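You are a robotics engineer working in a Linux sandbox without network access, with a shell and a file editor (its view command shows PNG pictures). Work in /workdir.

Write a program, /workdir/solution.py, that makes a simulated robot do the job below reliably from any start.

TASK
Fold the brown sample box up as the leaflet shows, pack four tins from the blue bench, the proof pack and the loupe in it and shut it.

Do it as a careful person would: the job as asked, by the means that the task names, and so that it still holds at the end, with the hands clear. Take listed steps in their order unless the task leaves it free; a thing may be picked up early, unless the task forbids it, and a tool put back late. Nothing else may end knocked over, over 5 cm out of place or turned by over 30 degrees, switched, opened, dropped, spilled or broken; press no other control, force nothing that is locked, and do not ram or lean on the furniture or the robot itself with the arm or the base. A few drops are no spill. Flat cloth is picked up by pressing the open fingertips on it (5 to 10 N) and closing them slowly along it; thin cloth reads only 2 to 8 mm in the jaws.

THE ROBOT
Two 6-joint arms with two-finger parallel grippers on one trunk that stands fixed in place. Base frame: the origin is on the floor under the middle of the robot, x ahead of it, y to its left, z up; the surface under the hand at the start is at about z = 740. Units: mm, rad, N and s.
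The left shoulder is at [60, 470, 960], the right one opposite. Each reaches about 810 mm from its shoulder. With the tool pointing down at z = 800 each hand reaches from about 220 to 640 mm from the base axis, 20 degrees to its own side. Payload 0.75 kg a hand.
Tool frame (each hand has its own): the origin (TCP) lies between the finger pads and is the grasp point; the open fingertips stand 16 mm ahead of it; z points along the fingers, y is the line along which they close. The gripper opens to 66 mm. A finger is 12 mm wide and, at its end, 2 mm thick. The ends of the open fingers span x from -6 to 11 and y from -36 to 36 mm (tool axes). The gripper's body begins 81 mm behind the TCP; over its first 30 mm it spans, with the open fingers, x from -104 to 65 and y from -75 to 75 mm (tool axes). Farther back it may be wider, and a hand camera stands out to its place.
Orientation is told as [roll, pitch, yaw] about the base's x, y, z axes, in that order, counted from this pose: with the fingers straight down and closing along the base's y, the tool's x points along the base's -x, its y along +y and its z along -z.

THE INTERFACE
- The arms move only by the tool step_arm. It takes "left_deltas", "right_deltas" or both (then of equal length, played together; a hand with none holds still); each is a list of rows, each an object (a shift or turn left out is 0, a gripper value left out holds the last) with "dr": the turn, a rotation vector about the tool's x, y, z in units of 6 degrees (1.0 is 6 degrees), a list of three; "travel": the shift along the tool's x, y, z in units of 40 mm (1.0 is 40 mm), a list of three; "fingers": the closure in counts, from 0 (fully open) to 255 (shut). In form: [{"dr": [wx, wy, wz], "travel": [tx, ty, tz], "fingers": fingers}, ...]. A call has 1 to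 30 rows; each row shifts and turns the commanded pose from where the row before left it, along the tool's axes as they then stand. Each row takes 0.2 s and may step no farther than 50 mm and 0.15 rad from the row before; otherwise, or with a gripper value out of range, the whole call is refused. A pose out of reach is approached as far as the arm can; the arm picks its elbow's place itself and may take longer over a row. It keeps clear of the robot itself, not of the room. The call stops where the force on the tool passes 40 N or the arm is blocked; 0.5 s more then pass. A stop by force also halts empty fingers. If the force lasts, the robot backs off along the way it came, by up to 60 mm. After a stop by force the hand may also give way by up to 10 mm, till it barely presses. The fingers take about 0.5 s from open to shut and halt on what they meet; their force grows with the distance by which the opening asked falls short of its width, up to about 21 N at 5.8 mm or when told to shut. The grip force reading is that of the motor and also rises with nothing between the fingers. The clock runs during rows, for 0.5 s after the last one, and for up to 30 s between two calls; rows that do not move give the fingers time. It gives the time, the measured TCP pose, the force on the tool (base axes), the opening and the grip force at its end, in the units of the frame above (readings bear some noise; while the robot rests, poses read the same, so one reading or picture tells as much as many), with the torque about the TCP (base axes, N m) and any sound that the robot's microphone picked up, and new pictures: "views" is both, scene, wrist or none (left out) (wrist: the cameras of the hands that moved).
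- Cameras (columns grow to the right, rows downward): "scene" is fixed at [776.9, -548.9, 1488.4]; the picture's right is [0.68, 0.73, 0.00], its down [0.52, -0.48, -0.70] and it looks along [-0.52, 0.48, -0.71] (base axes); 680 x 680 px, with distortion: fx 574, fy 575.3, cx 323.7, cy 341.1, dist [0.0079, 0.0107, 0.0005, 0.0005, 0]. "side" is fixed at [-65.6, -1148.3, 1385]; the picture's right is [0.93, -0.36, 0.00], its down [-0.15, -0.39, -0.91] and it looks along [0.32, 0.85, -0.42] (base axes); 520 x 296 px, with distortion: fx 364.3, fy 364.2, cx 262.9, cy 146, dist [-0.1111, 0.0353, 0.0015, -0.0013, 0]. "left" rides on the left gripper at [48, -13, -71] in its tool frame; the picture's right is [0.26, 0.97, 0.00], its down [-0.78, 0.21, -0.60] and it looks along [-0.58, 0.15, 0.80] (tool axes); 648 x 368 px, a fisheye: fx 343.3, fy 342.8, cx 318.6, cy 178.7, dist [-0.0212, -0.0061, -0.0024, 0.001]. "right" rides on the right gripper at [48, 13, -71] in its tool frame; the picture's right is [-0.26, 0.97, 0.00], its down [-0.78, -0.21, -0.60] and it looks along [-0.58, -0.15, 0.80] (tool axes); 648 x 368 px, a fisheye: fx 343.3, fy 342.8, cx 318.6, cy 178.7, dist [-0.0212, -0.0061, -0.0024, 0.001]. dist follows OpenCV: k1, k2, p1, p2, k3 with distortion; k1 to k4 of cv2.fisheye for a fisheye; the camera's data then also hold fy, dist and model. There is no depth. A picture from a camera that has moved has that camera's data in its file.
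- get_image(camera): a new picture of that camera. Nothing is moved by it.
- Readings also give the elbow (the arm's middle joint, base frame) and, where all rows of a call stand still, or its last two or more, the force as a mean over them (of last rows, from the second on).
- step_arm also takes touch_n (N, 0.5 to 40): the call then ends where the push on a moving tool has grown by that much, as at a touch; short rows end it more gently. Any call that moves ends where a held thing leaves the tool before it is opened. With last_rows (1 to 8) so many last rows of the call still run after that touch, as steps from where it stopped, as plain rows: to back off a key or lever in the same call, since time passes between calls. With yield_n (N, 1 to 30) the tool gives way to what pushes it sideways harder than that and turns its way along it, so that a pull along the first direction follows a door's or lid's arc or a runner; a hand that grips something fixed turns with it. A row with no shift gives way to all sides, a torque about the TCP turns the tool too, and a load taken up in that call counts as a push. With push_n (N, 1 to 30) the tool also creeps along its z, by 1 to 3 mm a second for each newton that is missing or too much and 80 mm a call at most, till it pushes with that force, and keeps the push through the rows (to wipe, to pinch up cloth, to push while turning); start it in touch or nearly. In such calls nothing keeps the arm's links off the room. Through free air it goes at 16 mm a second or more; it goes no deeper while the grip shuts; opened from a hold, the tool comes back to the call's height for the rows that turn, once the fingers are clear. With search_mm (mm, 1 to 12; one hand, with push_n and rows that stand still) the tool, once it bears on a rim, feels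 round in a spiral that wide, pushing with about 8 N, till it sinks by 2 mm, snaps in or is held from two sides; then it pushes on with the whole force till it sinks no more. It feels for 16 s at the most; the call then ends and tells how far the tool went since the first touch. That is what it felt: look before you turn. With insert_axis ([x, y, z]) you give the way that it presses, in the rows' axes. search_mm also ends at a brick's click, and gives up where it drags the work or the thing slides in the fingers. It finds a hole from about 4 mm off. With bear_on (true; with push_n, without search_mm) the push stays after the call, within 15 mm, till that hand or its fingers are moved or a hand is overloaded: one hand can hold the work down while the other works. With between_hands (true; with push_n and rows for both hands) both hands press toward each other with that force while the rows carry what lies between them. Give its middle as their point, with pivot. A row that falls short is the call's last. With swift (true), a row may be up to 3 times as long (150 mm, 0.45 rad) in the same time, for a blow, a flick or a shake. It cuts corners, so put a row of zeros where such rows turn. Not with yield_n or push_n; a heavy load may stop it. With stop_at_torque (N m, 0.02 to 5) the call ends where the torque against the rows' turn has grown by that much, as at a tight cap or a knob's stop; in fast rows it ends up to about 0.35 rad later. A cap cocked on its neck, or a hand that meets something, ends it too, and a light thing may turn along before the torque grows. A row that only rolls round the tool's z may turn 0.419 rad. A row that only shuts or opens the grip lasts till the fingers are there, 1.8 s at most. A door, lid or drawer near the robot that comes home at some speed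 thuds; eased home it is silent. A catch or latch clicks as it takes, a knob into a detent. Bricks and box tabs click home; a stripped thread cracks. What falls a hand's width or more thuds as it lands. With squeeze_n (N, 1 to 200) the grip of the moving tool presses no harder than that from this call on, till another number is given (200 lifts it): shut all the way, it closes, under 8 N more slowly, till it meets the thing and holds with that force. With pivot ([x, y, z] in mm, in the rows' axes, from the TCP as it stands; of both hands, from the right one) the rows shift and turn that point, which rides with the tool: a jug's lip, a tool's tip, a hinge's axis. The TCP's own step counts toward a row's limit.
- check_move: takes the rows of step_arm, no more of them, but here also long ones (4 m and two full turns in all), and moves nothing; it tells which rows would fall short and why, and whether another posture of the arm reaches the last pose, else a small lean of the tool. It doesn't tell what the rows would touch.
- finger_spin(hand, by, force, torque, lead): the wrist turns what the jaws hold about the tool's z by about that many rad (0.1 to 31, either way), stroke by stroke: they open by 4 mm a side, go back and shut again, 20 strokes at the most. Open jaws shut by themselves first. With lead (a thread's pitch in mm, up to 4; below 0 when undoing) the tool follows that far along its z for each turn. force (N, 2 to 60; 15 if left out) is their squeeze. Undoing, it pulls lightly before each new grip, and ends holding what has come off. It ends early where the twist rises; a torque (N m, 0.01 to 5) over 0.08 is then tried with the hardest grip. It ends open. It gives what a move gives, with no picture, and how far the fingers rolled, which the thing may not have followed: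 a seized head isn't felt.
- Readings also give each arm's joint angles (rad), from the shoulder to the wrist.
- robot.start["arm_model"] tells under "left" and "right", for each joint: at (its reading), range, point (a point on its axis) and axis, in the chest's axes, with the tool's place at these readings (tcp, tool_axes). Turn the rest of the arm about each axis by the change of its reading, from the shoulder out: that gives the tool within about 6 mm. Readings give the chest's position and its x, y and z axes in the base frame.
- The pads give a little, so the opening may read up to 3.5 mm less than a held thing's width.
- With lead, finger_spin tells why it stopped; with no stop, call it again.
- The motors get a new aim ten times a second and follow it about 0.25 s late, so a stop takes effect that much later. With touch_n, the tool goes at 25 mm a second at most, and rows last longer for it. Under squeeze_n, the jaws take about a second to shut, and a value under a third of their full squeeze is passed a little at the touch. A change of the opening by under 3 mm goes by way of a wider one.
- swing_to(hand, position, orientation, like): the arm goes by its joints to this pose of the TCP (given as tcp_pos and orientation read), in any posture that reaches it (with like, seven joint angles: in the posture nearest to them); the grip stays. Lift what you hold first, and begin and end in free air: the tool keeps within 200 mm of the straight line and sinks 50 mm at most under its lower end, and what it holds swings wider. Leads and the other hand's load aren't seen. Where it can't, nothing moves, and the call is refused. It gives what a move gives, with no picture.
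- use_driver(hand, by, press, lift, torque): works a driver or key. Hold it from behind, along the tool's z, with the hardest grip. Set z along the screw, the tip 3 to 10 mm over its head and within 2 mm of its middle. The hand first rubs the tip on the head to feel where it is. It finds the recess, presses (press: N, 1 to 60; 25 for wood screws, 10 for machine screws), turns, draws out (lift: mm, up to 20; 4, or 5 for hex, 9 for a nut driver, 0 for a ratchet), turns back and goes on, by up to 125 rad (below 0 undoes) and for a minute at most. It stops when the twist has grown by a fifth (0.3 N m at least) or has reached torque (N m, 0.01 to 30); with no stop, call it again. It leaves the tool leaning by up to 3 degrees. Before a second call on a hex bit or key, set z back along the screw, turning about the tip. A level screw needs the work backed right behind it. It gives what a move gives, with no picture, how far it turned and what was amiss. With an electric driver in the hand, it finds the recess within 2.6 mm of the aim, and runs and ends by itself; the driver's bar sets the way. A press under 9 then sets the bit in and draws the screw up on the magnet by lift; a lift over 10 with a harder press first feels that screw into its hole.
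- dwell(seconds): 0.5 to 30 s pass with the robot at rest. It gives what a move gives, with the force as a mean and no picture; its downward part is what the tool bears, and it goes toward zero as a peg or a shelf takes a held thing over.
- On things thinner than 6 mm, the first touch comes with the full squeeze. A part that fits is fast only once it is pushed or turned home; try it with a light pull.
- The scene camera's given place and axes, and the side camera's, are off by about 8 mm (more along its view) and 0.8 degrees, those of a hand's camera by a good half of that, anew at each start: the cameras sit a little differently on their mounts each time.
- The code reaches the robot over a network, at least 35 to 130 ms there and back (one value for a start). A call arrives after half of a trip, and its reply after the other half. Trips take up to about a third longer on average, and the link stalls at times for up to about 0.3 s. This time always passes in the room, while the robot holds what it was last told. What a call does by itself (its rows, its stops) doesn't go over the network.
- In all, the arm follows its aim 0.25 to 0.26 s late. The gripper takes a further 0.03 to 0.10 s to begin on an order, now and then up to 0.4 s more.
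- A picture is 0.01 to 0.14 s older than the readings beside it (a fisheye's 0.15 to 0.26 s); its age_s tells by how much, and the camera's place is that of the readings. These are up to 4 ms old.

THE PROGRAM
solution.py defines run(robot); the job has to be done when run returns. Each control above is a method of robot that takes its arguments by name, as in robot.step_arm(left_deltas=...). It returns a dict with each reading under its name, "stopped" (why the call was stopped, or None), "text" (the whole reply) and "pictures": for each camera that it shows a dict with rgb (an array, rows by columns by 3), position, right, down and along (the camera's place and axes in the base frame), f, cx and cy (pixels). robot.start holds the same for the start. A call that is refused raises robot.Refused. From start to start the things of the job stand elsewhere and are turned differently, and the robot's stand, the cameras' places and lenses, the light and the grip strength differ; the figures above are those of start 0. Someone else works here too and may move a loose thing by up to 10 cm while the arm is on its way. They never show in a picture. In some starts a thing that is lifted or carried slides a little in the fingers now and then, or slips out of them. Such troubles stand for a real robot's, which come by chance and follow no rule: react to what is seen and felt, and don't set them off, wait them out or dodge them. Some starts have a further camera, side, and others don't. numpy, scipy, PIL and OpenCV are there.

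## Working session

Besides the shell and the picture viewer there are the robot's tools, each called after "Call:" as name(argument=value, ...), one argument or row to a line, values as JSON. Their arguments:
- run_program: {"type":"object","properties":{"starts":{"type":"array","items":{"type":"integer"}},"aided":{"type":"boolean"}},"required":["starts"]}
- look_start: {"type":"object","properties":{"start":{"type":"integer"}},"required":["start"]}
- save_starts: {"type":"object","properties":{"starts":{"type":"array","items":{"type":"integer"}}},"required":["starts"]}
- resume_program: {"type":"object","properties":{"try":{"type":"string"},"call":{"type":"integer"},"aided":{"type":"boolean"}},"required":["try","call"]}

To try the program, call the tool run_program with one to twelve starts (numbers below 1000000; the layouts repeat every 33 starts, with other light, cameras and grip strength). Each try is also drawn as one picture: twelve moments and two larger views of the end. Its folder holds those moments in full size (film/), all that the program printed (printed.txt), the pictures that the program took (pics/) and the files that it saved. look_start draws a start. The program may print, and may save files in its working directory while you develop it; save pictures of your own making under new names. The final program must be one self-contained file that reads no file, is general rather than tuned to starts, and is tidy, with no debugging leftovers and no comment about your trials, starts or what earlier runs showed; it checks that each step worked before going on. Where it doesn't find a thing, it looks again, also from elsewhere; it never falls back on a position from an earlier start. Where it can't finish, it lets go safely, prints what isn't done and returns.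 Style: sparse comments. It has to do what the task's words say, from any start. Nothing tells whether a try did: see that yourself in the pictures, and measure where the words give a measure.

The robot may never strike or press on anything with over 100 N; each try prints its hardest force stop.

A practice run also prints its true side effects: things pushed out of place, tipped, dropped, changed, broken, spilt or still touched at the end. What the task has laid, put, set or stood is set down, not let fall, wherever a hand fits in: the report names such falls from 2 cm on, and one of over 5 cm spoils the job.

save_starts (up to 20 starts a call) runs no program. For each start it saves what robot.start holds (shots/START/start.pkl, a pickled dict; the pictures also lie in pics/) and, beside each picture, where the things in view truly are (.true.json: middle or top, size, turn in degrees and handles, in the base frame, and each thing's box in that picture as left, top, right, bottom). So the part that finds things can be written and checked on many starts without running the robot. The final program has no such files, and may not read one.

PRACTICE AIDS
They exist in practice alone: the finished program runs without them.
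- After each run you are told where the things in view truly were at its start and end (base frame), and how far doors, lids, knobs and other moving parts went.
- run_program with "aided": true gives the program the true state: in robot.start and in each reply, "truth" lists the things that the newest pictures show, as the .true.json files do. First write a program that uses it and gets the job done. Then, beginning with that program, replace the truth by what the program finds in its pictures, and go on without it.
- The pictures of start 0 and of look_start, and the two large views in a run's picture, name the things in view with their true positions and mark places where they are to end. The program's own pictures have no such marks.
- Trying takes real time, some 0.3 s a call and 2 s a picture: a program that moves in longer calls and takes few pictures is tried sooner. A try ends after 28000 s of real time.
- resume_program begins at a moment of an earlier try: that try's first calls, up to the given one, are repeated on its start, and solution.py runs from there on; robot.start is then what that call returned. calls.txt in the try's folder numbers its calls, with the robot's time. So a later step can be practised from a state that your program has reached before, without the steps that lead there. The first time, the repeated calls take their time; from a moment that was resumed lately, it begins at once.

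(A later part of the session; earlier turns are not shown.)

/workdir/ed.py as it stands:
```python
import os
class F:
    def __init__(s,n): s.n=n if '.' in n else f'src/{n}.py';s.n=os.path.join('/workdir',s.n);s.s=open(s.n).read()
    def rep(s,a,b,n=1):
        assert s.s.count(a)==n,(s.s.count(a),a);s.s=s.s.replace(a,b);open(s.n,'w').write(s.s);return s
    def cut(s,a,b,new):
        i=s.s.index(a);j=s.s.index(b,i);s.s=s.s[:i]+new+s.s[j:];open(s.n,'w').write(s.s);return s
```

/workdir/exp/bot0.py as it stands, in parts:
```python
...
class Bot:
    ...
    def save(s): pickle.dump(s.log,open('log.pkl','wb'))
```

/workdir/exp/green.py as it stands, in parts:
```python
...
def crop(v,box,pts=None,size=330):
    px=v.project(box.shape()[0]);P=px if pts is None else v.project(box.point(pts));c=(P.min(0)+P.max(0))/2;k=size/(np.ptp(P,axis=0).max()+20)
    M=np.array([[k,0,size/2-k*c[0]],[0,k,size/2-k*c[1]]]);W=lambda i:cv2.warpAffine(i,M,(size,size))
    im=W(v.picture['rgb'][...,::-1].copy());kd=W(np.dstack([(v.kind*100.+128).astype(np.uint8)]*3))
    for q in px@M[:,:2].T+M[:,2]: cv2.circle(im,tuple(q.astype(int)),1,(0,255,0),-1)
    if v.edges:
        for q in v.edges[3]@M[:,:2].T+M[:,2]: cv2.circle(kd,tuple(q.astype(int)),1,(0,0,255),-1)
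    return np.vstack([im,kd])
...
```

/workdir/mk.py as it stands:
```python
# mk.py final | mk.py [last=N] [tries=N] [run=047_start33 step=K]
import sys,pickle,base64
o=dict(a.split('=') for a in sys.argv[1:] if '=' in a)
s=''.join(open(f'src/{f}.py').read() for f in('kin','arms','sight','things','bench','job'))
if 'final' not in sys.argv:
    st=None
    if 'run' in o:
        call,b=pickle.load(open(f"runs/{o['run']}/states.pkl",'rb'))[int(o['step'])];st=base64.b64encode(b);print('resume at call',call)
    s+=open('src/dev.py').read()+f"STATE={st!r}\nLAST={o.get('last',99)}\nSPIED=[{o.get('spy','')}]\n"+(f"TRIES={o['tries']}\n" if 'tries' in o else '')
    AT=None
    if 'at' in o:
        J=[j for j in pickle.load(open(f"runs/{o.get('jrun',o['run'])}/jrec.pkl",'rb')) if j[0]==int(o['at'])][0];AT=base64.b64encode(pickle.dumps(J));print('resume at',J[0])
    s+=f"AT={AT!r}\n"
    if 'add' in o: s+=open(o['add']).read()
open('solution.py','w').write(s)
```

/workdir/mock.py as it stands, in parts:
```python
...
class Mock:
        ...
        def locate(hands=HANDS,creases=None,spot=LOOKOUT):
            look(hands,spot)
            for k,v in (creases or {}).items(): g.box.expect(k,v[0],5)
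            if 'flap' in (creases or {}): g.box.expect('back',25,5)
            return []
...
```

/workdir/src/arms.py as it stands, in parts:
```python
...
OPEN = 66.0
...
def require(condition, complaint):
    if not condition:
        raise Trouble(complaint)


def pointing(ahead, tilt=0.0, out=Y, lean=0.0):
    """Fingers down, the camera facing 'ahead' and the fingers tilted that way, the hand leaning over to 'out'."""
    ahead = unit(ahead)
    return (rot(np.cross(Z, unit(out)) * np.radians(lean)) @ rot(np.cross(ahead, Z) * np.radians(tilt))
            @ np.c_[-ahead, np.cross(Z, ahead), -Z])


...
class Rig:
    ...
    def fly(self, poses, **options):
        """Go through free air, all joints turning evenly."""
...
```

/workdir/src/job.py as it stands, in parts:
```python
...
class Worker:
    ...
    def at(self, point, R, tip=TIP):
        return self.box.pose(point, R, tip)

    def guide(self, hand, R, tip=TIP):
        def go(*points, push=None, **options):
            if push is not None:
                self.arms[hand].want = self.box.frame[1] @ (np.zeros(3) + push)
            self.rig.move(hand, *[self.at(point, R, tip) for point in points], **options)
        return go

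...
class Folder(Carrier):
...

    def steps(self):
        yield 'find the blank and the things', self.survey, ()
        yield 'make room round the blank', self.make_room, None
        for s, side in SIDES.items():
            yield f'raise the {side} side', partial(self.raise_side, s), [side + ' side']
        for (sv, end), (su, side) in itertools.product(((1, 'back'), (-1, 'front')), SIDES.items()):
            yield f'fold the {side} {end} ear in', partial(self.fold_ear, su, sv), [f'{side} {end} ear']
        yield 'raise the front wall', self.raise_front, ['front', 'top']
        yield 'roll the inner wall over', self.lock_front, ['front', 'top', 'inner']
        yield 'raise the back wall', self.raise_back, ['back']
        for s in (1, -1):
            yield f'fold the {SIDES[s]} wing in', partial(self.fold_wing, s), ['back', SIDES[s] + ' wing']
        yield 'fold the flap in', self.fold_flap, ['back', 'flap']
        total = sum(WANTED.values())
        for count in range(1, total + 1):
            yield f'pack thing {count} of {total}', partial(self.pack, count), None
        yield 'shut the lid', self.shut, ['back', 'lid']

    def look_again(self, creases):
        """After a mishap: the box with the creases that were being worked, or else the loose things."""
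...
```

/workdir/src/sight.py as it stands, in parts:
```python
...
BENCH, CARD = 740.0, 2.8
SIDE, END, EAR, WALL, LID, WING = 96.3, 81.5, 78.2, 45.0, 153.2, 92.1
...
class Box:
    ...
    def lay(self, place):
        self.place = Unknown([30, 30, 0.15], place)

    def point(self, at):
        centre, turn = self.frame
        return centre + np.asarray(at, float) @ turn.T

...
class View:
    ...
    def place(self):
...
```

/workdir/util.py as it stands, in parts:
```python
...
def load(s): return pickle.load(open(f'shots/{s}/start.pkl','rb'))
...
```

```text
truly, at the start (base frame, mm): brown sample box middle [407.0, -64.0, 741.0], turned -6.0 degrees; tin middle [430.0, 393.0, 749.0], turned 36.0 degrees; brown sample box inside top [408.0, -62.0, 743.0], turned -6.0 degrees; tin middle [531.0, -332.0, 749.0], turned -44.0 degrees; tin middle [374.0, -305.0, 749.0], turned -108.0 degrees; tin middle [551.0, 365.0, 749.0], turned 170.0 degrees; proof pack middle [456.0, -316.0, 749.0], turned -69.0 degrees; loupe middle [348.0, 290.0, 749.0], turned -139.0 degrees; brown sample box left lid wing middle [321.0, 153.0, 741.0], turned to 0.0 degrees (shut 90.0, open 0.0); brown sample box left back ear middle [300.0, 52.0, 741.0], turned to 0.0 degrees (shut 90.0, open 0.0); brown sample box lid middle [429.0, 138.0, 741.0], turned to 0.0 degrees (shut 90.0, open 0.0); brown sample box back wall middle [419.0, 40.0, 741.0], turned to -0.0 degrees (shut 90.0, open 0.0); brown sample box left front ear middle [277.0, -157.0, 741.0], turned to -0.0 degrees (shut 90.0, open 0.0); brown sample box lid flap middle [440.0, 232.0, 741.0], turned to 0.0 degrees (shut 90.0, open 0.0); brown sample box front wall middle [396.0, -167.0, 741.0], turned to -0.0 degrees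 (shut 90.0, open 0.0); brown sample box wall top middle [393.0, -193.0, 741.0], turned to -0.0 degrees (shut 90.0, open 0.0)
truly, at the end (base frame, mm): brown sample box middle [372.0, -27.0, 741.0], turned 2.0 degrees; tin middle [427.0, -49.0, 752.0], turned -124.0 degrees; brown sample box inside top [372.0, -25.0, 743.0], turned 2.0 degrees; tin middle [314.0, -49.0, 752.0], turned -49.0 degrees; tin middle [417.0, 13.0, 752.0], turned -45.0 degrees; tin middle [323.0, 5.0, 752.0], turned -156.0 degrees; proof pack middle [370.0, -53.0, 752.0], turned -88.0 degrees; loupe middle [369.0, 1.0, 752.0], turned 157.0 degrees; brown sample box wall top middle [375.0, -106.0, 787.0], turned to 88.7 degrees (shut 90.0, open 0.0); brown sample box front wall middle [376.0, -109.0, 764.0], turned to 89.3 degrees (shut 90.0, open 0.0); brown sample box inner wall middle [375.0, -102.0, 765.0], turned to 90.3 degrees (shut 90.0, open 0.0); brown sample box left front ear middle [307.0, -108.0, 764.0], turned to 89.6 degrees (shut 90.0, open 0.0); brown sample box lid flap middle [375.0, -98.0, 762.0], turned to 88.1 degrees (shut 90.0, open 0.0); brown sample box right front ear middle [443.0, -103.0, 764.0], turned to 89.6 degrees (shut 90.0, open 0.0); brown sample box back wall middle [369.0, 54.0, 764.0], turned to 90.3 degrees (shut 90.0, open 0.0); brown sample box right back ear middle [441.0, 54.0, 764.0], turned to 89.7 degrees (shut 90.0, open 0.0)
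truly, parts that move: brown sample box left lid wing turns from 90 (shut) to 0 (open) degrees: 0 at the start, 0 to 135.2 on the way, 87 at the end; brown sample box left back ear turns from 90 (shut) to 0 (open) degrees: 0 at the start, -28.1 to 155.4 on the way, 89.7 at the end; brown sample box lid turns from 90 (shut) to 0 (open) degrees: 0 at the start, -1.2 to 92.2 on the way, 92.2 at the end; brown sample box back wall turns from 90 (shut) to 0 (open) degrees: -0 at the start, -0.1 to 90.6 on the way, 90.3 at the end; brown sample box left front ear turns from 90 (shut) to 0 (open) degrees: -0 at the start, -28.1 to 115.9 on the way, 89.6 at the end; brown sample box lid flap turns from 90 (shut) to 0 (open) degrees: 0 at the start, -26.6 to 127.3 on the way, 88.1 at the end; brown sample box front wall turns from 90 (shut) to 0 (open) degrees: -0 at the start, -0 to 93.8 on the way, 89.3 at the end; brown sample box wall top turns from 90 (shut) to 0 (open) degrees: -0 at the start, -0 to 97.7 on the way, 88.7 at the end
Attempt 1 to make room round the blank failed: the loupe is gone from its place
Attempt 1 to roll the inner wall over failed: it does not close on the ears
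The box is folded, packed and shut.

start 2006: the program ran to its end; ended at 1169 s after 526 calls; force stops 0; side effects: none; picture: runs/083_start2006/film.png
truly, at the start (base frame, mm): brown sample box middle [440.0, -27.0, 741.0], turned 15.0 degrees; tin middle [475.0, 384.0, 749.0], turned 40.0 degrees; brown sample box inside top [440.0, -25.0, 743.0], turned 15.0 degrees; tin middle [585.0, 270.0, 749.0], turned -21.0 degrees; tin middle [435.0, -344.0, 749.0], turned 178.0 degrees; tin middle [561.0, -333.0, 749.0], turned -159.0 degrees; proof pack middle [544.0, -261.0, 749.0], turned 166.0 degrees; loupe middle [369.0, 351.0, 749.0], turned 67.0 degrees; brown sample box left front ear middle [354.0, -161.0, 741.0], turned to -0.0 degrees (shut 90.0, open 0.0); brown sample box left side middle [325.0, -58.0, 741.0], turned to 0.0 degrees (shut 90.0, open 0.0); brown sample box left lid wing middle [280.0, 143.0, 741.0], turned to 0.0 degrees (shut 90.0, open 0.0); brown sample box lid middle [386.0, 169.0, 741.0], turned to -0.0 degrees (shut 90.0, open 0.0); brown sample box front wall middle [468.0, -127.0, 741.0], turned to -0.0 degrees (shut 90.0, open 0.0); brown sample box left back ear middle [298.0, 42.0, 741.0], turned to 0.0 degrees (shut 90.0, open 0.0); brown sample box wall top middle [475.0, -152.0, 741.0], turned to -0.0 degrees (shut 90.0, open 0.0); brown sample box back wall middle [412.0, 74.0, 741.0], turned to -0.0 degrees (shut 90.0, open 0.0)
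truly, at the end (base frame, mm): brown sample box middle [372.0, -26.0, 741.0], turned -1.0 degrees; tin middle [430.0, -47.0, 752.0], turned 168.0 degrees; brown sample box inside top [372.0, -24.0, 743.0], turned -1.0 degrees; tin middle [316.0, -47.0, 752.0], turned -165.0 degrees; tin middle [374.0, 4.0, 752.0], turned -87.0 degrees; tin middle [419.0, 12.0, 752.0], turned -94.0 degrees; proof pack middle [374.0, -49.0, 752.0], turned -90.0 degrees; loupe middle [327.0, 2.0, 752.0], turned 119.0 degrees; brown sample box wall top middle [370.0, -105.0, 786.0], turned to 93.6 degrees (shut 90.0, open 0.0); brown sample box front wall middle [370.0, -108.0, 764.0], turned to 89.4 degrees (shut 90.0, open 0.0); brown sample box inner wall middle [370.0, -101.0, 764.0], turned to 85.4 degrees (shut 90.0, open 0.0); brown sample box lid flap middle [370.0, -98.0, 762.0], turned to 88.1 degrees (shut 90.0, open 0.0); brown sample box left front ear middle [302.0, -103.0, 764.0], turned to 89.6 degrees (shut 90.0, open 0.0); brown sample box right front ear middle [438.0, -106.0, 764.0], turned to 89.6 degrees (shut 90.0, open 0.0); brown sample box back wall middle [374.0, 55.0, 764.0], turned to 90.4 degrees (shut 90.0, open 0.0); brown sample box left back ear middle [303.0, 53.0, 764.0], turned to 90.0 degrees (shut 90.0, open 0.0)
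truly, parts that move: brown sample box left front ear turns from 90 (shut) to 0 (open) degrees: -0 at the start, -30 to 110.2 on the way, 89.6 at the end; brown sample box left side turns from 90 (shut) to 0 (open) degrees: 0 at the start, -0.1 to 147.1 on the way, 89.9 at the end; brown sample box left lid wing turns from 90 (shut) to 0 (open) degrees: 0 at the start, 0 to 134.5 on the way, 87.5 at the end; brown sample box lid turns from 90 (shut) to 0 (open) degrees: -0 at the start, -8 to 92.1 on the way, 92.1 at the end; brown sample box front wall turns from 90 (shut) to 0 (open) degrees: -0 at the start, -0 to 90.4 on the way, 89.4 at the end; brown sample box left back ear turns from 90 (shut) to 0 (open) degrees: 0 at the start, -29.9 to 153.9 on the way, 90 at the end; brown sample box wall top turns from 90 (shut) to 0 (open) degrees: -0 at the start, -0 to 96.7 on the way, 93.6 at the end; brown sample box back wall turns from 90 (shut) to 0 (open) degrees: -0 at the start, -1 to 90.6 on the way, 90.4 at the end
The box is folded, packed and shut.

start 2007: the program ran to its end; ended at 1238 s after 569 calls; force stops 0; side effects: none; picture: runs/083_start2007/film.png
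truly, at the start (base frame, mm): brown sample box middle [423.0, 84.0, 741.0], turned 0.0 degrees; tin middle [604.0, -103.0, 749.0], turned 104.0 degrees; brown sample box inside top [423.0, 85.0, 743.0], turned 0.0 degrees; tin middle [374.0, -194.0, 749.0], turned 58.0 degrees; tin middle [420.0, 426.0, 749.0], turned 139.0 degrees; tin middle [580.0, 398.0, 749.0], turned -49.0 degrees; proof pack middle [489.0, -158.0, 749.0], turned 63.0 degrees; loupe middle [578.0, 505.0, 749.0], turned 180.0 degrees; brown sample box left front ear middle [304.0, -22.0, 741.0], turned to -0.0 degrees (shut 90.0, open 0.0); brown sample box wall top middle [422.0, -47.0, 741.0], turned to -0.0 degrees (shut 90.0, open 0.0); brown sample box inner wall middle [422.0, -72.0, 741.0], turned to 0.0 degrees (shut 90.0, open 0.0); brown sample box front wall middle [423.0, -21.0, 741.0], turned to -0.0 degrees (shut 90.0, open 0.0); brown sample box lid flap middle [425.0, 381.0, 741.0], turned to 0.0 degrees (shut 90.0, open 0.0); brown sample box left side middle [304.0, 84.0, 741.0], turned to 0.0 degrees (shut 90.0, open 0.0); brown sample box lid middle [425.0, 287.0, 741.0], turned to 0.0 degrees (shut 90.0, open 0.0); brown sample box right lid wing middle [534.0, 289.0, 741.0], turned to 0.0 degrees (shut 90.0, open 0.0)
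truly, at the end (base frame, mm): brown sample box middle [378.0, -9.0, 741.0], turned -1.0 degrees; tin middle [325.0, -30.0, 752.0], turned 43.0 degrees; brown sample box inside top [378.0, -7.0, 743.0], turned -1.0 degrees; tin middle [436.0, -35.0, 752.0], turned 64.0 degrees; tin middle [379.0, 28.0, 752.0], turned 86.0 degrees; tin middle [336.0, 19.0, 752.0], turned 3.0 degrees; proof pack middle [381.0, -33.0, 752.0], turned 90.0 degrees; loupe middle [431.0, 22.0, 752.0], turned 176.0 degrees; brown sample box wall top middle [377.0, -88.0, 787.0], turned to 88.6 degrees (shut 90.0, open 0.0); brown sample box front wall middle [377.0, -91.0, 764.0], turned to 89.3 degrees (shut 90.0, open 0.0); brown sample box inner wall middle [377.0, -84.0, 765.0], turned to 90.5 degrees (shut 90.0, open 0.0); brown sample box back wall middle [379.0, 72.0, 764.0], turned to 90.4 degrees (shut 90.0, open 0.0); brown sample box left front ear middle [309.0, -87.0, 764.0], turned to 89.6 degrees (shut 90.0, open 0.0); brown sample box lid flap middle [377.0, -80.0, 762.0], turned to 88.2 degrees (shut 90.0, open 0.0); brown sample box left back ear middle [308.0, 70.0, 764.0], turned to 90.0 degrees (shut 90.0, open 0.0); brown sample box right front ear middle [446.0, -88.0, 764.0], turned to 89.6 degrees (shut 90.0, open 0.0)
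truly, parts that move: brown sample box left front ear turns from 90 (shut) to 0 (open) degrees: -0 at the start, -30.3 to 109.7 on the way, 89.6 at the end; brown sample box wall top turns from 90 (shut) to 0 (open) degrees: -0 at the start, -0 to 96.6 on the way, 88.6 at the end; brown sample box inner wall turns from 90 (shut) to 0 (open) degrees: 0 at the start, -0.6 to 110.9 on the way, 90.5 at the end; brown sample box front wall turns from 90 (shut) to 0 (open) degrees: -0 at the start, -0 to 90.5 on the way, 89.3 at the end; brown sample box lid flap turns from 90 (shut) to 0 (open) degrees: 0 at the start, -27.8 to 130.2 on the way, 88.2 at the end; brown sample box left side turns from 90 (shut) to 0 (open) degrees: 0 at the start, 0 to 147.2 on the way, 89.7 at the end; brown sample box lid turns from 90 (shut) to 0 (open) degrees: 0 at the start, -7.3 to 92.1 on the way, 92.1 at the end; brown sample box right lid wing turns from 90 (shut) to 0 (open) degrees: 0 at the start, 0 to 134.8 on the way, 86.8 at the end
Attempt 1 to pack thing 4 of 6 failed: the tin is not in the jaws
The box is folded, packed and shut.

start 2008: the program ran to its end; ended at 1164 s after 535 calls; force stops 0; side effects: none; picture: runs/083_start2008/film.png
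truly, at the start (base frame, mm): brown sample box middle [497.0, 35.0, 741.0], turned -13.0 degrees; tin middle [355.0, 345.0, 749.0], turned 75.0 degrees; brown sample box inside top [498.0, 36.0, 743.0], turned -13.0 degrees; tin middle [358.0, -219.0, 749.0], turned -2.0 degrees; tin middle [582.0, -286.0, 749.0], turned 20.0 degrees; tin middle [507.0, 405.0, 749.0], turned -74.0 degrees; proof pack middle [508.0, -221.0, 749.0], turned -85.0 degrees; loupe middle [357.0, 448.0, 749.0], turned 31.0 degrees; brown sample box left back ear middle [406.0, 163.0, 741.0], turned to 0.0 degrees (shut 90.0, open 0.0); brown sample box left lid wing middle [439.0, 260.0, 741.0], turned to 0.0 degrees (shut 90.0, open 0.0); brown sample box left side middle [382.0, 62.0, 741.0], turned to 0.0 degrees (shut 90.0, open 0.0); brown sample box back wall middle [522.0, 136.0, 741.0], turned to -0.0 degrees (shut 90.0, open 0.0); brown sample box lid middle [545.0, 232.0, 741.0], turned to 0.0 degrees (shut 90.0, open 0.0); brown sample box lid flap middle [566.0, 324.0, 741.0], turned to 0.0 degrees (shut 90.0, open 0.0); brown sample box left front ear middle [357.0, -42.0, 741.0], turned to -0.0 degrees (shut 90.0, open 0.0); brown sample box right lid wing middle [651.0, 210.0, 741.0], turned to 0.0 degrees (shut 90.0, open 0.0)
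truly, at the end (base frame, mm): brown sample box middle [373.0, -7.0, 741.0], turned -1.0 degrees; tin middle [372.0, 25.0, 752.0], turned 13.0 degrees; brown sample box inside top [373.0, -5.0, 743.0], turned -1.0 degrees; tin middle [318.0, -24.0, 752.0], turned -6.0 degrees; tin middle [425.0, -32.0, 752.0], turned 9.0 degrees; tin middle [422.0, 32.0, 752.0], turned 143.0 degrees; proof pack middle [370.0, -34.0, 752.0], turned -93.0 degrees; loupe middle [329.0, 32.0, 752.0], turned -11.0 degrees; brown sample box wall top middle [371.0, -86.0, 787.0], turned to 90.3 degrees (shut 90.0, open 0.0); brown sample box front wall middle [371.0, -89.0, 764.0], turned to 89.3 degrees (shut 90.0, open 0.0); brown sample box inner wall middle [371.0, -82.0, 764.0], turned to 88.8 degrees (shut 90.0, open 0.0); brown sample box left front ear middle [303.0, -84.0, 764.0], turned to 89.6 degrees (shut 90.0, open 0.0); brown sample box lid flap middle [371.0, -78.0, 762.0], turned to 86.4 degrees (shut 90.0, open 0.0); brown sample box right front ear middle [439.0, -87.0, 764.0], turned to 89.6 degrees (shut 90.0, open 0.0); brown sample box back wall middle [375.0, 75.0, 764.0], turned to 88.9 degrees (shut 90.0, open 0.0); brown sample box left back ear middle [304.0, 73.0, 764.0], turned to 90.0 degrees (shut 90.0, open 0.0)
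truly, parts that move: brown sample box left back ear turns from 90 (shut) to 0 (open) degrees: 0 at the start, -31.1 to 155 on the way, 90 at the end; brown sample box left lid wing turns from 90 (shut) to 0 (open) degrees: 0 at the start, 0 to 135.5 on the way, 87.6 at the end; brown sample box left side turns from 90 (shut) to 0 (open) degrees: 0 at the start, 0 to 147.3 on the way, 89.9 at the end; brown sample box back wall turns from 90 (shut) to 0 (open) degrees: -0 at the start, -0.2 to 90.6 on the way, 88.9 at the end; brown sample box lid turns from 90 (shut) to 0 (open) degrees: 0 at the start, -6.4 to 93.5 on the way, 93.5 at the end; brown sample box lid flap turns from 90 (shut) to 0 (open) degrees: 0 at the start, -26.4 to 129.4 on the way, 86.4 at the end; brown sample box left front ear turns from 90 (shut) to 0 (open) degrees: -0 at the start, -31.2 to 109.8 on the way, 89.6 at the end; brown sample box right lid wing turns from 90 (shut) to 0 (open) degrees: 0 at the start, 0 to 134.9 on the way, 87.2 at the end
Attempt 1 to make room round the blank failed: the tin is not in the jaws
The box is folded, packed and shut.

start 2009: the program ran to its end; ended at 1155 s after 538 calls; force stops 0; side effects: none; picture: runs/083_start2009/film.png
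truly, at the start (base frame, mm): brown sample box middle [403.0, -76.0, 741.0], turned -11.0 degrees; tin middle [451.0, 294.0, 749.0], turned 105.0 degrees; brown sample box inside top [403.0, -75.0, 743.0], turned -11.0 degrees; tin middle [458.0, -416.0, 749.0], turned -142.0 degrees; tin middle [344.0, -304.0, 749.0], turned -59.0 degrees; tin middle [549.0, 276.0, 749.0], turned 98.0 degrees; proof pack middle [535.0, -325.0, 749.0], turned 130.0 degrees; loupe middle [318.0, 310.0, 749.0], turned 109.0 degrees; brown sample box wall top middle [379.0, -204.0, 741.0], turned to -0.0 degrees (shut 90.0, open 0.0); brown sample box inner wall middle [374.0, -229.0, 741.0], turned to 0.0 degrees (shut 90.0, open 0.0); brown sample box front wall middle [384.0, -179.0, 741.0], turned to -0.0 degrees (shut 90.0, open 0.0); brown sample box left front ear middle [266.0, -159.0, 741.0], turned to -0.0 degrees (shut 90.0, open 0.0); brown sample box right front ear middle [500.0, -203.0, 741.0], turned to -0.0 degrees (shut 90.0, open 0.0); brown sample box left lid wing middle [333.0, 146.0, 741.0], turned to 0.0 degrees (shut 90.0, open 0.0); brown sample box left side middle [286.0, -54.0, 741.0], turned to 0.0 degrees (shut 90.0, open 0.0); brown sample box left back ear middle [305.0, 47.0, 741.0], turned to 0.0 degrees (shut 90.0, open 0.0)
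truly, at the end (base frame, mm): brown sample box middle [373.0, -31.0, 741.0], turned -1.0 degrees; tin middle [422.0, 6.0, 752.0], turned 141.0 degrees; brown sample box inside top [373.0, -29.0, 743.0], turned -1.0 degrees; tin middle [316.0, -54.0, 752.0], turned -70.0 degrees; tin middle [428.0, -54.0, 752.0], turned -151.0 degrees; tin middle [374.0, 9.0, 752.0], turned 34.0 degrees; proof pack middle [376.0, -54.0, 752.0], turned 90.0 degrees; loupe middle [325.0, 2.0, 752.0], turned -174.0 degrees; brown sample box wall top middle [372.0, -109.0, 786.0], turned to 92.6 degrees (shut 90.0, open 0.0); brown sample box front wall middle [372.0, -113.0, 764.0], turned to 89.4 degrees (shut 90.0, open 0.0); brown sample box inner wall middle [372.0, -106.0, 764.0], turned to 86.5 degrees (shut 90.0, open 0.0); brown sample box left front ear middle [304.0, -109.0, 764.0], turned to 89.6 degrees (shut 90.0, open 0.0); brown sample box lid flap middle [372.0, -101.0, 762.0], turned to 84.9 degrees (shut 90.0, open 0.0); brown sample box right front ear middle [440.0, -110.0, 764.0], turned to 89.6 degrees (shut 90.0, open 0.0); scrap tray middle [460.0, 475.0, 752.0], turned -93.0 degrees; brown sample box back wall middle [374.0, 52.0, 764.0], turned to 87.7 degrees (shut 90.0, open 0.0)
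truly, parts that move: brown sample box wall top turns from 90 (shut) to 0 (open) degrees: -0 at the start, -0 to 97.3 on the way, 92.6 at the end; brown sample box inner wall turns from 90 (shut) to 0 (open) degrees: 0 at the start, 0 to 109.7 on the way, 86.5 at the end; brown sample box front wall turns from 90 (shut) to 0 (open) degrees: -0 at the start, -0 to 90.4 on the way, 89.4 at the end; brown sample box left front ear turns from 90 (shut) to 0 (open) degrees: -0 at the start, -30.5 to 108.9 on the way, 89.6 at the end; brown sample box right front ear turns from 90 (shut) to 0 (open) degrees: -0 at the start, -15.8 to 109.3 on the way, 89.6 at the end; brown sample box left lid wing turns from 90 (shut) to 0 (open) degrees: 0 at the start, 0 to 135.3 on the way, 87.6 at the end; brown sample box left side turns from 90 (shut) to 0 (open) degrees: 0 at the start, 0 to 147.2 on the way, 89.9 at the end; brown sample box left back ear turns from 90 (shut) to 0 (open) degrees: 0 at the start, -30.4 to 154.1 on the way, 89.5 at the end
The box is folded, packed and shut.

start 2010: the program ran to its end; ended at 1117 s after 520 calls; force stops 0; side effects: none; picture: runs/083_start2010/film.png
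truly, at the start (base frame, mm): brown sample box middle [350.0, -87.0, 741.0], turned -20.0 degrees; tin middle [528.0, 288.0, 749.0], turned -99.0 degrees; brown sample box inside top [350.0, -86.0, 743.0], turned -20.0 degrees; tin middle [381.0, 362.0, 749.0], turned -107.0 degrees; tin middle [535.0, -321.0, 749.0], turned 170.0 degrees; tin middle [287.0, -341.0, 749.0], turned 9.0 degrees; proof pack middle [397.0, -370.0, 749.0], turned 173.0 degrees; loupe middle [345.0, 274.0, 749.0], turned 163.0 degrees; brown sample box front wall middle [314.0, -185.0, 741.0], turned to -0.0 degrees (shut 90.0, open 0.0); brown sample box wall top middle [305.0, -209.0, 741.0], turned to -0.0 degrees (shut 90.0, open 0.0); brown sample box left lid wing middle [318.0, 144.0, 741.0], turned to 0.0 degrees (shut 90.0, open 0.0); brown sample box inner wall middle [296.0, -233.0, 741.0], turned to 0.0 degrees (shut 90.0, open 0.0); brown sample box left front ear middle [201.0, -147.0, 741.0], turned to -0.0 degrees (shut 90.0, open 0.0); brown sample box left back ear middle [274.0, 51.0, 741.0], turned to 0.0 degrees (shut 90.0, open 0.0); brown sample box left side middle [238.0, -46.0, 741.0], turned to 0.0 degrees (shut 90.0, open 0.0); brown sample box right front ear middle [425.0, -229.0, 741.0], turned to -0.0 degrees (shut 90.0, open 0.0)
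truly, at the end (base frame, mm): brown sample box middle [364.0, -16.0, 741.0], turned 0.0 degrees; tin middle [315.0, 8.0, 752.0], turned -113.0 degrees; brown sample box inside top [364.0, -15.0, 743.0], turned 0.0 degrees; tin middle [307.0, -38.0, 752.0], turned -12.0 degrees; tin middle [425.0, -38.0, 752.0], turned 164.0 degrees; tin middle [365.0, 15.0, 752.0], turned -165.0 degrees; proof pack middle [367.0, -36.0, 752.0], turned -179.0 degrees; loupe middle [412.0, 15.0, 752.0], turned 140.0 degrees; brown sample box wall top middle [364.0, -95.0, 787.0], turned to 89.3 degrees (shut 90.0, open 0.0); brown sample box front wall middle [364.0, -98.0, 764.0], turned to 89.3 degrees (shut 90.0, open 0.0); brown sample box inner wall middle [364.0, -91.0, 764.0], turned to 89.8 degrees (shut 90.0, open 0.0); brown sample box left front ear middle [296.0, -95.0, 764.0], turned to 89.6 degrees (shut 90.0, open 0.0); brown sample box lid flap middle [364.0, -88.0, 762.0], turned to 88.1 degrees (shut 90.0, open 0.0); brown sample box right front ear middle [433.0, -95.0, 764.0], turned to 89.6 degrees (shut 90.0, open 0.0); scrap tray middle [410.0, 475.0, 752.0], turned -93.0 degrees; brown sample box back wall middle [364.0, 65.0, 764.0], turned to 90.3 degrees (shut 90.0, open 0.0)
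truly, parts that move: brown sample box front wall turns from 90 (shut) to 0 (open) degrees: -0 at the start, -0 to 90.6 on the way, 89.3 at the end; brown sample box wall top turns from 90 (shut) to 0 (open) degrees: -0 at the start, -0 to 97.2 on the way, 89.3 at the end; brown sample box left lid wing turns from 90 (shut) to 0 (open) degrees: 0 at the start, 0 to 135.3 on the way, 87.4 at the end; brown sample box inner wall turns from 90 (shut) to 0 (open) degrees: 0 at the start, 0 to 109.8 on the way, 89.8 at the end; brown sample box left front ear turns from 90 (shut) to 0 (open) degrees: -0 at the start, -28.7 to 107.5 on the way, 89.6 at the end; brown sample box left back ear turns from 90 (shut) to 0 (open) degrees: 0 at the start, -28.6 to 154.9 on the way, 90 at the end; brown sample box left side turns from 90 (shut) to 0 (open) degrees: 0 at the start, 0 to 146.8 on the way, 89.7 at the end; brown sample box right front ear turns from 90 (shut) to 0 (open) degrees: -0 at the start, -14.6 to 108.2 on the way, 89.6 at the end
The box is folded, packed and shut.

start 2011: the program ran to its end; ended at 1167 s after 540 calls; force stops 0; side effects: none; picture: runs/083_start2011/film.png
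truly, at the start (base frame, mm): brown sample box middle [371.0, -102.0, 741.0], turned 38.0 degrees; tin middle [414.0, -388.0, 749.0], turned 10.0 degrees; brown sample box inside top [370.0, -100.0, 743.0], turned 38.0 degrees; tin middle [586.0, -280.0, 749.0], turned -64.0 degrees; tin middle [460.0, 196.0, 749.0], turned 97.0 degrees; tin middle [295.0, 361.0, 749.0], turned -24.0 degrees; proof pack middle [327.0, -384.0, 749.0], turned -44.0 degrees; loupe middle [549.0, 306.0, 749.0], turned 30.0 degrees; brown sample box right lid wing middle [332.0, 128.0, 741.0], turned to 0.0 degrees (shut 90.0, open 0.0); brown sample box right back ear middle [402.0, 53.0, 741.0], turned to 0.0 degrees (shut 90.0, open 0.0); brown sample box back wall middle [307.0, -19.0, 741.0], turned to -0.0 degrees (shut 90.0, open 0.0); brown sample box lid middle [247.0, 60.0, 741.0], turned to -0.0 degrees (shut 90.0, open 0.0); brown sample box right side middle [465.0, -29.0, 741.0], turned to 0.0 degrees (shut 90.0, open 0.0); brown sample box front wall middle [434.0, -184.0, 741.0], turned to -0.0 degrees (shut 90.0, open 0.0); brown sample box left front ear middle [341.0, -259.0, 741.0], turned to -0.0 degrees (shut 90.0, open 0.0); brown sample box lid flap middle [189.0, 135.0, 741.0], turned to 0.0 degrees (shut 90.0, open 0.0)
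truly, at the end (base frame, mm): brown sample box middle [369.0, -23.0, 741.0], turned -1.0 degrees; tin middle [367.0, 9.0, 752.0], turned 59.0 degrees; brown sample box inside top [369.0, -21.0, 743.0], turned -1.0 degrees; tin middle [425.0, -51.0, 752.0], turned -76.0 degrees; tin middle [313.0, -48.0, 752.0], turned 6.0 degrees; tin middle [319.0, 13.0, 752.0], turned -41.0 degrees; proof pack middle [368.0, -51.0, 752.0], turned -92.0 degrees; loupe middle [419.0, 4.0, 752.0], turned 9.0 degrees; brown sample box wall top middle [368.0, -101.0, 787.0], turned to 89.0 degrees (shut 90.0, open 0.0); brown sample box front wall middle [368.0, -105.0, 764.0], turned to 89.3 degrees (shut 90.0, open 0.0); brown sample box inner wall middle [368.0, -98.0, 765.0], turned to 90.1 degrees (shut 90.0, open 0.0); brown sample box left front ear middle [300.0, -100.0, 764.0], turned to 89.6 degrees (shut 90.0, open 0.0); brown sample box lid flap middle [368.0, -94.0, 762.0], turned to 87.8 degrees (shut 90.0, open 0.0); brown sample box right front ear middle [436.0, -103.0, 764.0], turned to 89.6 degrees (shut 90.0, open 0.0); scrap tray middle [410.0, 475.0, 752.0], turned -93.0 degrees; brown sample box back wall middle [371.0, 59.0, 764.0], turned to 90.0 degrees (shut 90.0, open 0.0)
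truly, parts that move: brown sample box right lid wing turns from 90 (shut) to 0 (open) degrees: 0 at the start, -1 to 135 on the way, 87.2 at the end; brown sample box right back ear turns from 90 (shut) to 0 (open) degrees: 0 at the start, -13.6 to 153.1 on the way, 90 at the end; brown sample box back wall turns from 90 (shut) to 0 (open) degrees: -0 at the start, -0.2 to 90.6 on the way, 90 at the end; brown sample box lid turns from 90 (shut) to 0 (open) degrees: -0 at the start, -6 to 92.5 on the way, 92.5 at the end; brown sample box right side turns from 90 (shut) to 0 (open) degrees: 0 at the start, 0 to 141 on the way, 89.5 at the end; brown sample box front wall turns from 90 (shut) to 0 (open) degrees: -0 at the start, -0 to 90.5 on the way, 89.3 at the end; brown sample box left front ear turns from 90 (shut) to 0 (open) degrees: -0 at the start, -27.5 to 104.2 on the way, 89.6 at the end; brown sample box lid flap turns from 90 (shut) to 0 (open) degrees: 0 at the start, -29.3 to 130 on the way, 87.8 at the end
Attempt 1 to pack thing 5 of 6 failed: the loupe is gone from its place
The box is folded, packed and shut.

start 2012: the program ran to its end; ended at 1153 s after 507 calls; force stops 0; side effects: none; picture: runs/083_start2012/film.png
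truly, at the start (base frame, mm): brown sample box middle [442.0, 84.0, 741.0], turned 18.0 degrees; tin middle [360.0, -186.0, 749.0], turned -81.0 degrees; brown sample box inside top [441.0, 85.0, 743.0], turned 18.0 degrees; tin middle [589.0, 434.0, 749.0], turned 120.0 degrees; tin middle [373.0, 463.0, 749.0], turned 57.0 degrees; tin middle [583.0, -210.0, 749.0], turned 170.0 degrees; proof pack middle [459.0, -174.0, 749.0], turned 88.0 degrees; loupe middle [538.0, 351.0, 749.0], turned 28.0 degrees; brown sample box left front ear middle [362.0, -55.0, 741.0], turned to -0.0 degrees (shut 90.0, open 0.0); brown sample box right lid wing middle [481.0, 314.0, 741.0], turned to 0.0 degrees (shut 90.0, open 0.0); brown sample box right back ear middle [522.0, 219.0, 741.0], turned to 0.0 degrees (shut 90.0, open 0.0); brown sample box lid middle [378.0, 277.0, 741.0], turned to 0.0 degrees (shut 90.0, open 0.0); brown sample box left side middle [329.0, 47.0, 741.0], turned to 0.0 degrees (shut 90.0, open 0.0); brown sample box back wall middle [409.0, 183.0, 741.0], turned to -0.0 degrees (shut 90.0, open 0.0); brown sample box front wall middle [474.0, -15.0, 741.0], turned to -0.0 degrees (shut 90.0, open 0.0); brown sample box wall top middle [482.0, -40.0, 741.0], turned to -0.0 degrees (shut 90.0, open 0.0)
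truly, at the end (base frame, mm): brown sample box middle [376.0, -6.0, 741.0], turned 1.0 degrees; tin middle [433.0, -28.0, 752.0], turned -91.0 degrees; brown sample box inside top [376.0, -4.0, 743.0], turned 1.0 degrees; tin middle [322.0, -31.0, 752.0], turned 174.0 degrees; tin middle [329.0, 27.0, 752.0], turned 95.0 degrees; tin middle [425.0, 34.0, 752.0], turned 68.0 degrees; proof pack middle [380.0, -30.0, 752.0], turned 92.0 degrees; loupe middle [377.0, 27.0, 752.0], turned -41.0 degrees; brown sample box wall top middle [378.0, -84.0, 787.0], turned to 88.9 degrees (shut 90.0, open 0.0); brown sample box front wall middle [378.0, -88.0, 764.0], turned to 89.3 degrees (shut 90.0, open 0.0); brown sample box inner wall middle [378.0, -80.0, 765.0], turned to 90.2 degrees (shut 90.0, open 0.0); brown sample box left front ear middle [309.0, -85.0, 764.0], turned to 89.6 degrees (shut 90.0, open 0.0); brown sample box lid flap middle [377.0, -77.0, 762.0], turned to 88.3 degrees (shut 90.0, open 0.0); brown sample box back wall middle [375.0, 76.0, 764.0], turned to 90.5 degrees (shut 90.0, open 0.0); brown sample box right front ear middle [446.0, -83.0, 764.0], turned to 89.6 degrees (shut 90.0, open 0.0); brown sample box left back ear middle [303.0, 71.0, 764.0], turned to 89.9 degrees (shut 90.0, open 0.0)
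truly, parts that move: brown sample box left front ear turns from 90 (shut) to 0 (open) degrees: -0 at the start, -37.9 to 107.5 on the way, 89.6 at the end; brown sample box right lid wing turns from 90 (shut) to 0 (open) degrees: 0 at the start, 0 to 135.3 on the way, 86.9 at the end; brown sample box right back ear turns from 90 (shut) to 0 (open) degrees: 0 at the start, -14.1 to 153.7 on the way, 89.9 at the end; brown sample box lid turns from 90 (shut) to 0 (open) degrees: 0 at the start, -7.7 to 92 on the way, 92 at the end; brown sample box left side turns from 90 (shut) to 0 (open) degrees: 0 at the start, 0 to 148.8 on the way, 89.2 at the end; brown sample box back wall turns from 90 (shut) to 0 (open) degrees: -0 at the start, -1 to 90.6 on the way, 90.5 at the end; brown sample box front wall turns from 90 (shut) to 0 (open) degrees: -0 at the start, -0.1 to 90.6 on the way, 89.3 at the end; brown sample box wall top turns from 90 (shut) to 0 (open) degrees: -0 at the start, -0 to 96.8 on the way, 88.9 at the end
Attempt 1 to pack thing 5 of 6 failed: the tin is gone from its place
The box is folded, packed and shut.
```

```bash
cd /workdir; python3 - <<'EOF'
import glob
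from PIL import Image,ImageDraw
ds=sorted(glob.glob('runs/083_*'));W=Image.new('RGB',(4*330,3*280))
for i,d in enumerate(ds):
    f=sorted(glob.glob(d+'/pics/*scene.png'))[-1]
    im=Image.open(f).convert('RGB').crop((290,230,510,417)).resize((330,280),Image.LANCZOS);ImageDraw.Draw(im).text((4,4),d[-4:],fill='yellow');W.paste(im,(i%4*330,i//4*280))
W.save('view/ends083.png')
EOF
ls view | head -40; ls runs/083_start2004/pics | head -30
```

```text
a.png
b.png
ends083.png
000_left.json
000_left.png
000_right.json
000_right.png
000_scene.json
000_scene.png
000_side.json
000_side.png
001_left.json
001_left.png
001_right.json
001_right.png
001_scene.json
001_scene.png
002_left.json
002_left.png
003_left.json
003_left.png
004_left.json
004_left.png
006_left.json
006_left.png
007_left.json
007_left.png
008_left.json
008_left.png
010_left.json
010_left.png
011_left.json
011_left.png
```

View /workdir/view/ends083.png

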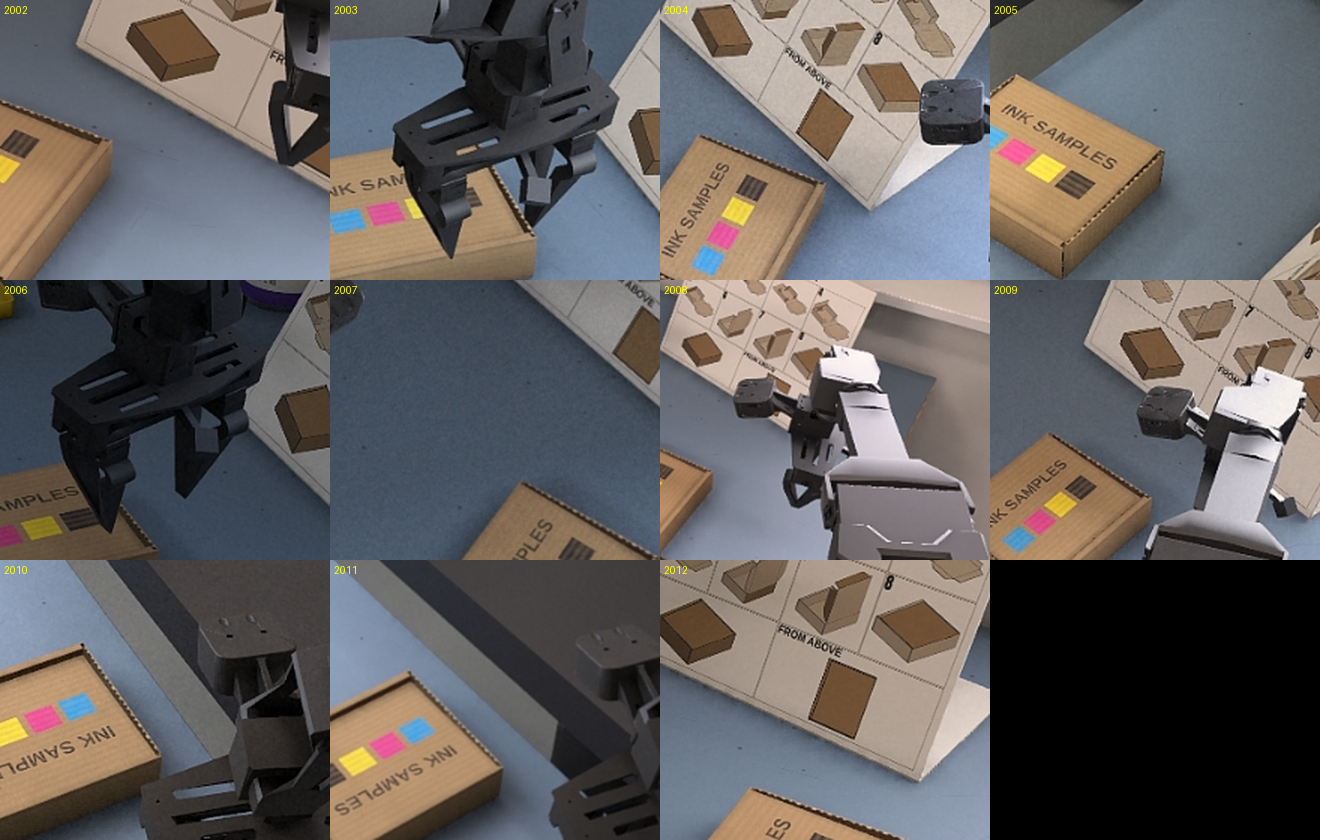

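```bash
cd /workdir && cat > ends.py <<'EOF'
import glob,json,sys,numpy as np
from PIL import Image,ImageDraw
ds=sorted(glob.glob('runs/%s_*'%sys.argv[1]));W=Image.new('RGB',(4*300,3*250))
for i,d in enumerate(ds):
    f=sorted(glob.glob(d+'/pics/*scene.png'))[-1];c=json.load(open(f[:-3]+'json'))
    p=np.array([372,-20,770])-c['position'];z=p@c['along'];F=c.get('f') or c['fx'];u=c['cx']+F*(p@c['right'])/z;v=c['cy']+F*(p@c['down'])/z;r=F*160/z
    im=Image.open(f).convert('RGB').crop((u-r,v-r/1.2,u+r,v+r/1.2)).resize((300,250),Image.LANCZOS);ImageDraw.Draw(im).text((4,4),d.split('start')[1],fill='yellow');W.paste(im,(i%4*300,i//4*250))
W.save('view/ends%s.png'%sys.argv[1])
EOF
python3 ends.py 083
```

```text
(no output)
```

View /workdir/view/ends083.png

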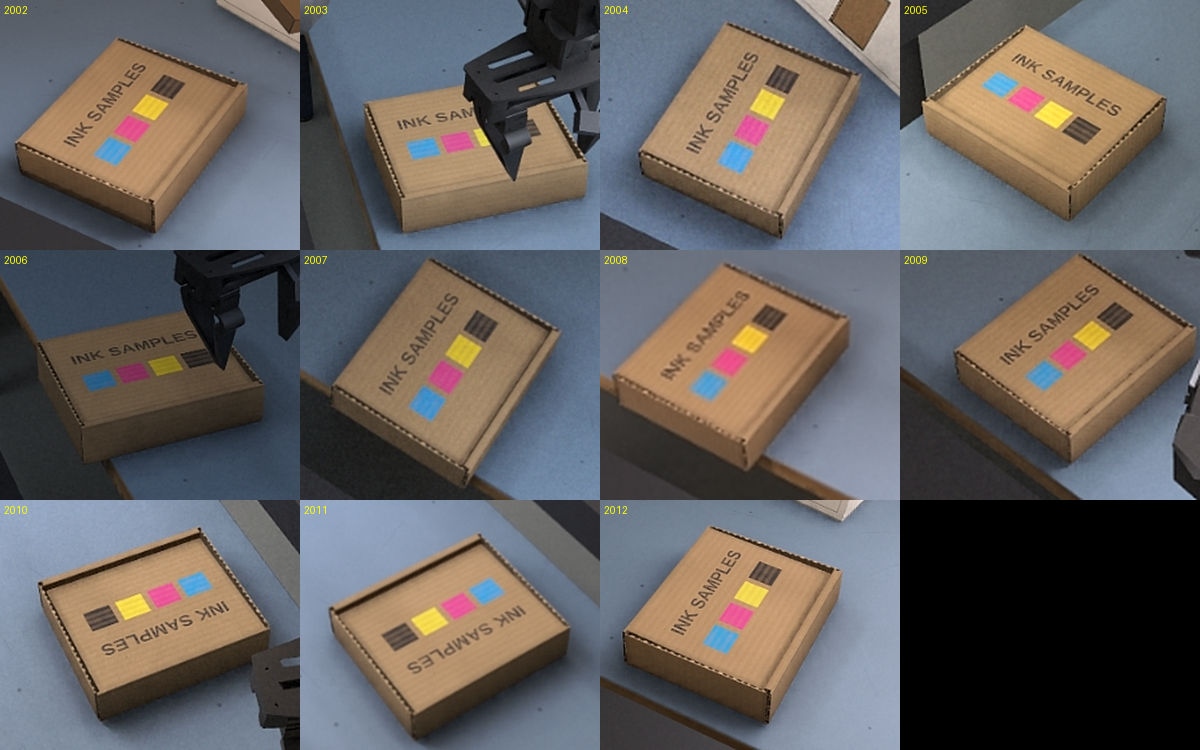

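View /workdir/runs/083_start2012/pics/000_scene.png

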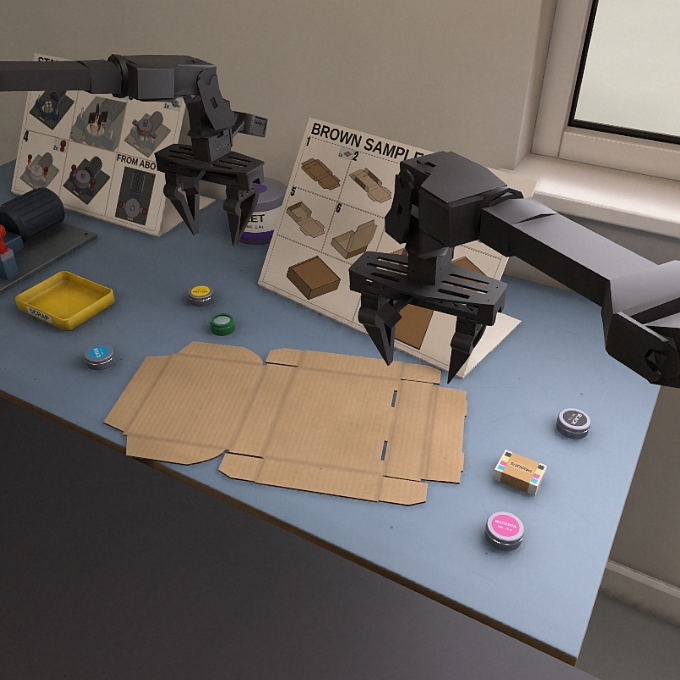

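```bash
cd /workdir && PYTHONPATH=. python3 - <<'EOF'
from ed import F
F('job').rep("""    def steps(self):
""","""    def overhang(self):
        return self.bench.edge - min(self.box.point([-SIDE - CARD, v, 0])[0] for v in (-END, END))

    def push_in(self):
        if self.overhang() > 0:
            way, go = X * (self.overhang() + 12), self.guide('right', pointing(X))
            touch = np.array([-SIDE - 12, 0, 32])
            self.rig.fly({'right': self.at(touch + [-14, 0, 60], pointing(X))}, opening=OPEN)
            go(touch - X * 14, step=12)
            go(touch + way, step=4, hold=1)
            go(touch + way - X * 14, touch + way + [-14, 0, 60], step=12)
            self.box.lay(self.box.place.value + way)
            self.locate()
            require(self.overhang() <= 0, 'it still juts out')

    def steps(self):
""").rep("""        yield 'shut the lid', self.shut, ['back', 'lid']
""","""        yield 'shut the lid', self.shut, ['back', 'lid']
        yield 'push the box in from the edge of the bench', self.push_in, ()
""")
EOF
grep -o "edge [0-9.]*" runs/079_*/log.txt; grep -n "^SIDE\|^CARD\|SIDE, \w* *=" src/sight.py | head; python3 mk.py; python3 mock.py 25 26 27 28 | cut -c1-200 | grep -v "^   [tpl(]"; tail -8 /tmp/mock.log
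```

```text
runs/079_start297/log.txt:edge 194.0
runs/079_start300/log.txt:edge 248.0
runs/079_start303/log.txt:edge 252.0
runs/079_start306/log.txt:edge 206.0
runs/079_start309/log.txt:edge 254.0
runs/079_start312/log.txt:edge 270.0
runs/079_start315/log.txt:edge 254.0
runs/079_start318/log.txt:edge 296.0
runs/079_start321/log.txt:edge 208.0
runs/079_start324/log.txt:edge 294.0
5:SIDE, END, EAR, WALL, LID, WING = 96.3, 81.5, 78.2, 45.0, 153.2, 92.1
## 25 END OK 977 s
   reach 17:18 18:17 19:17 | q5 2:11 3:18 11:18 | lim 3:6 17:8 18:8 19:8 | stand 2:17 3:16 8:15 | hands 4:15 9:28 20:8
## 26 END OK 1050 s
   reach 2:19 14:15 17:14 18:17 19:17 | q5 2:13 3:18 11:18 | lim 2:6 3:6 17:8 18:8 19:8 | stand 3:16 8:15 | hands 4:15 9:28 20:8
## 27 END OK 1038 s
   reach 17:16 18:18 19:18 | q5 2:12 3:18 11:19 | lim 2:8 3:7 15:7 17:8 18:8 19:8 | stand 3:16 8:15 | hands 4:14 9:28 20:9
## 28 END OK 1071 s
   reach 2:16 16:13 17:13 18:16 19:16 | q5 2:13 3:18 11:19 | lim 2:5 3:7 16:7 17:8 18:8 19:8 | stand 3:16 8:15 | hands 4:14 9:28 20:9
2137 1049s shut:40 HEARD click click
2138 1056s locate:-1080>look:-1086 L(-8,286,219) e(1.7,0.9,5.3) F(-0,-0,0) w66.0 R(-8,-294,219) e(-1.2,-0.7,1.9) F(-0,0,0) w66.0 HEARD click click
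STEP 21 push the box in from the edge of the bench call 2138
2139 1059s push_in:4 R(-122,0,92) e(-0.3,0.6,-6.3) F(-0,0,0) w66.0 HEARD click click
2140 1061s push_in:5 R(-122,0,32) e(-2.3,-4.3,-9.6) F(-0,0,0) w66.0 HEARD click click
2141 1065s push_in:6 R(-65,0,32) e(1.0,-2.4,-7.2) F(-0,0,0) w66.0 HEARD click click
2142 1067s push_in:7 R(-79,0,92) e(0.9,2.9,10.1) F(-0,0,0) w66.0 HEARD click click
2143 1071s locate:-1080>look:-1086 R(-51,-294,219) e(-2.2,-1.1,1.9) F(-0,0,0) w66.0 HEARD click click
```

```bash
cd /workdir && python3 mk.py run=079_start324 step=20 spy=21
```

```text
resume at call 470
```

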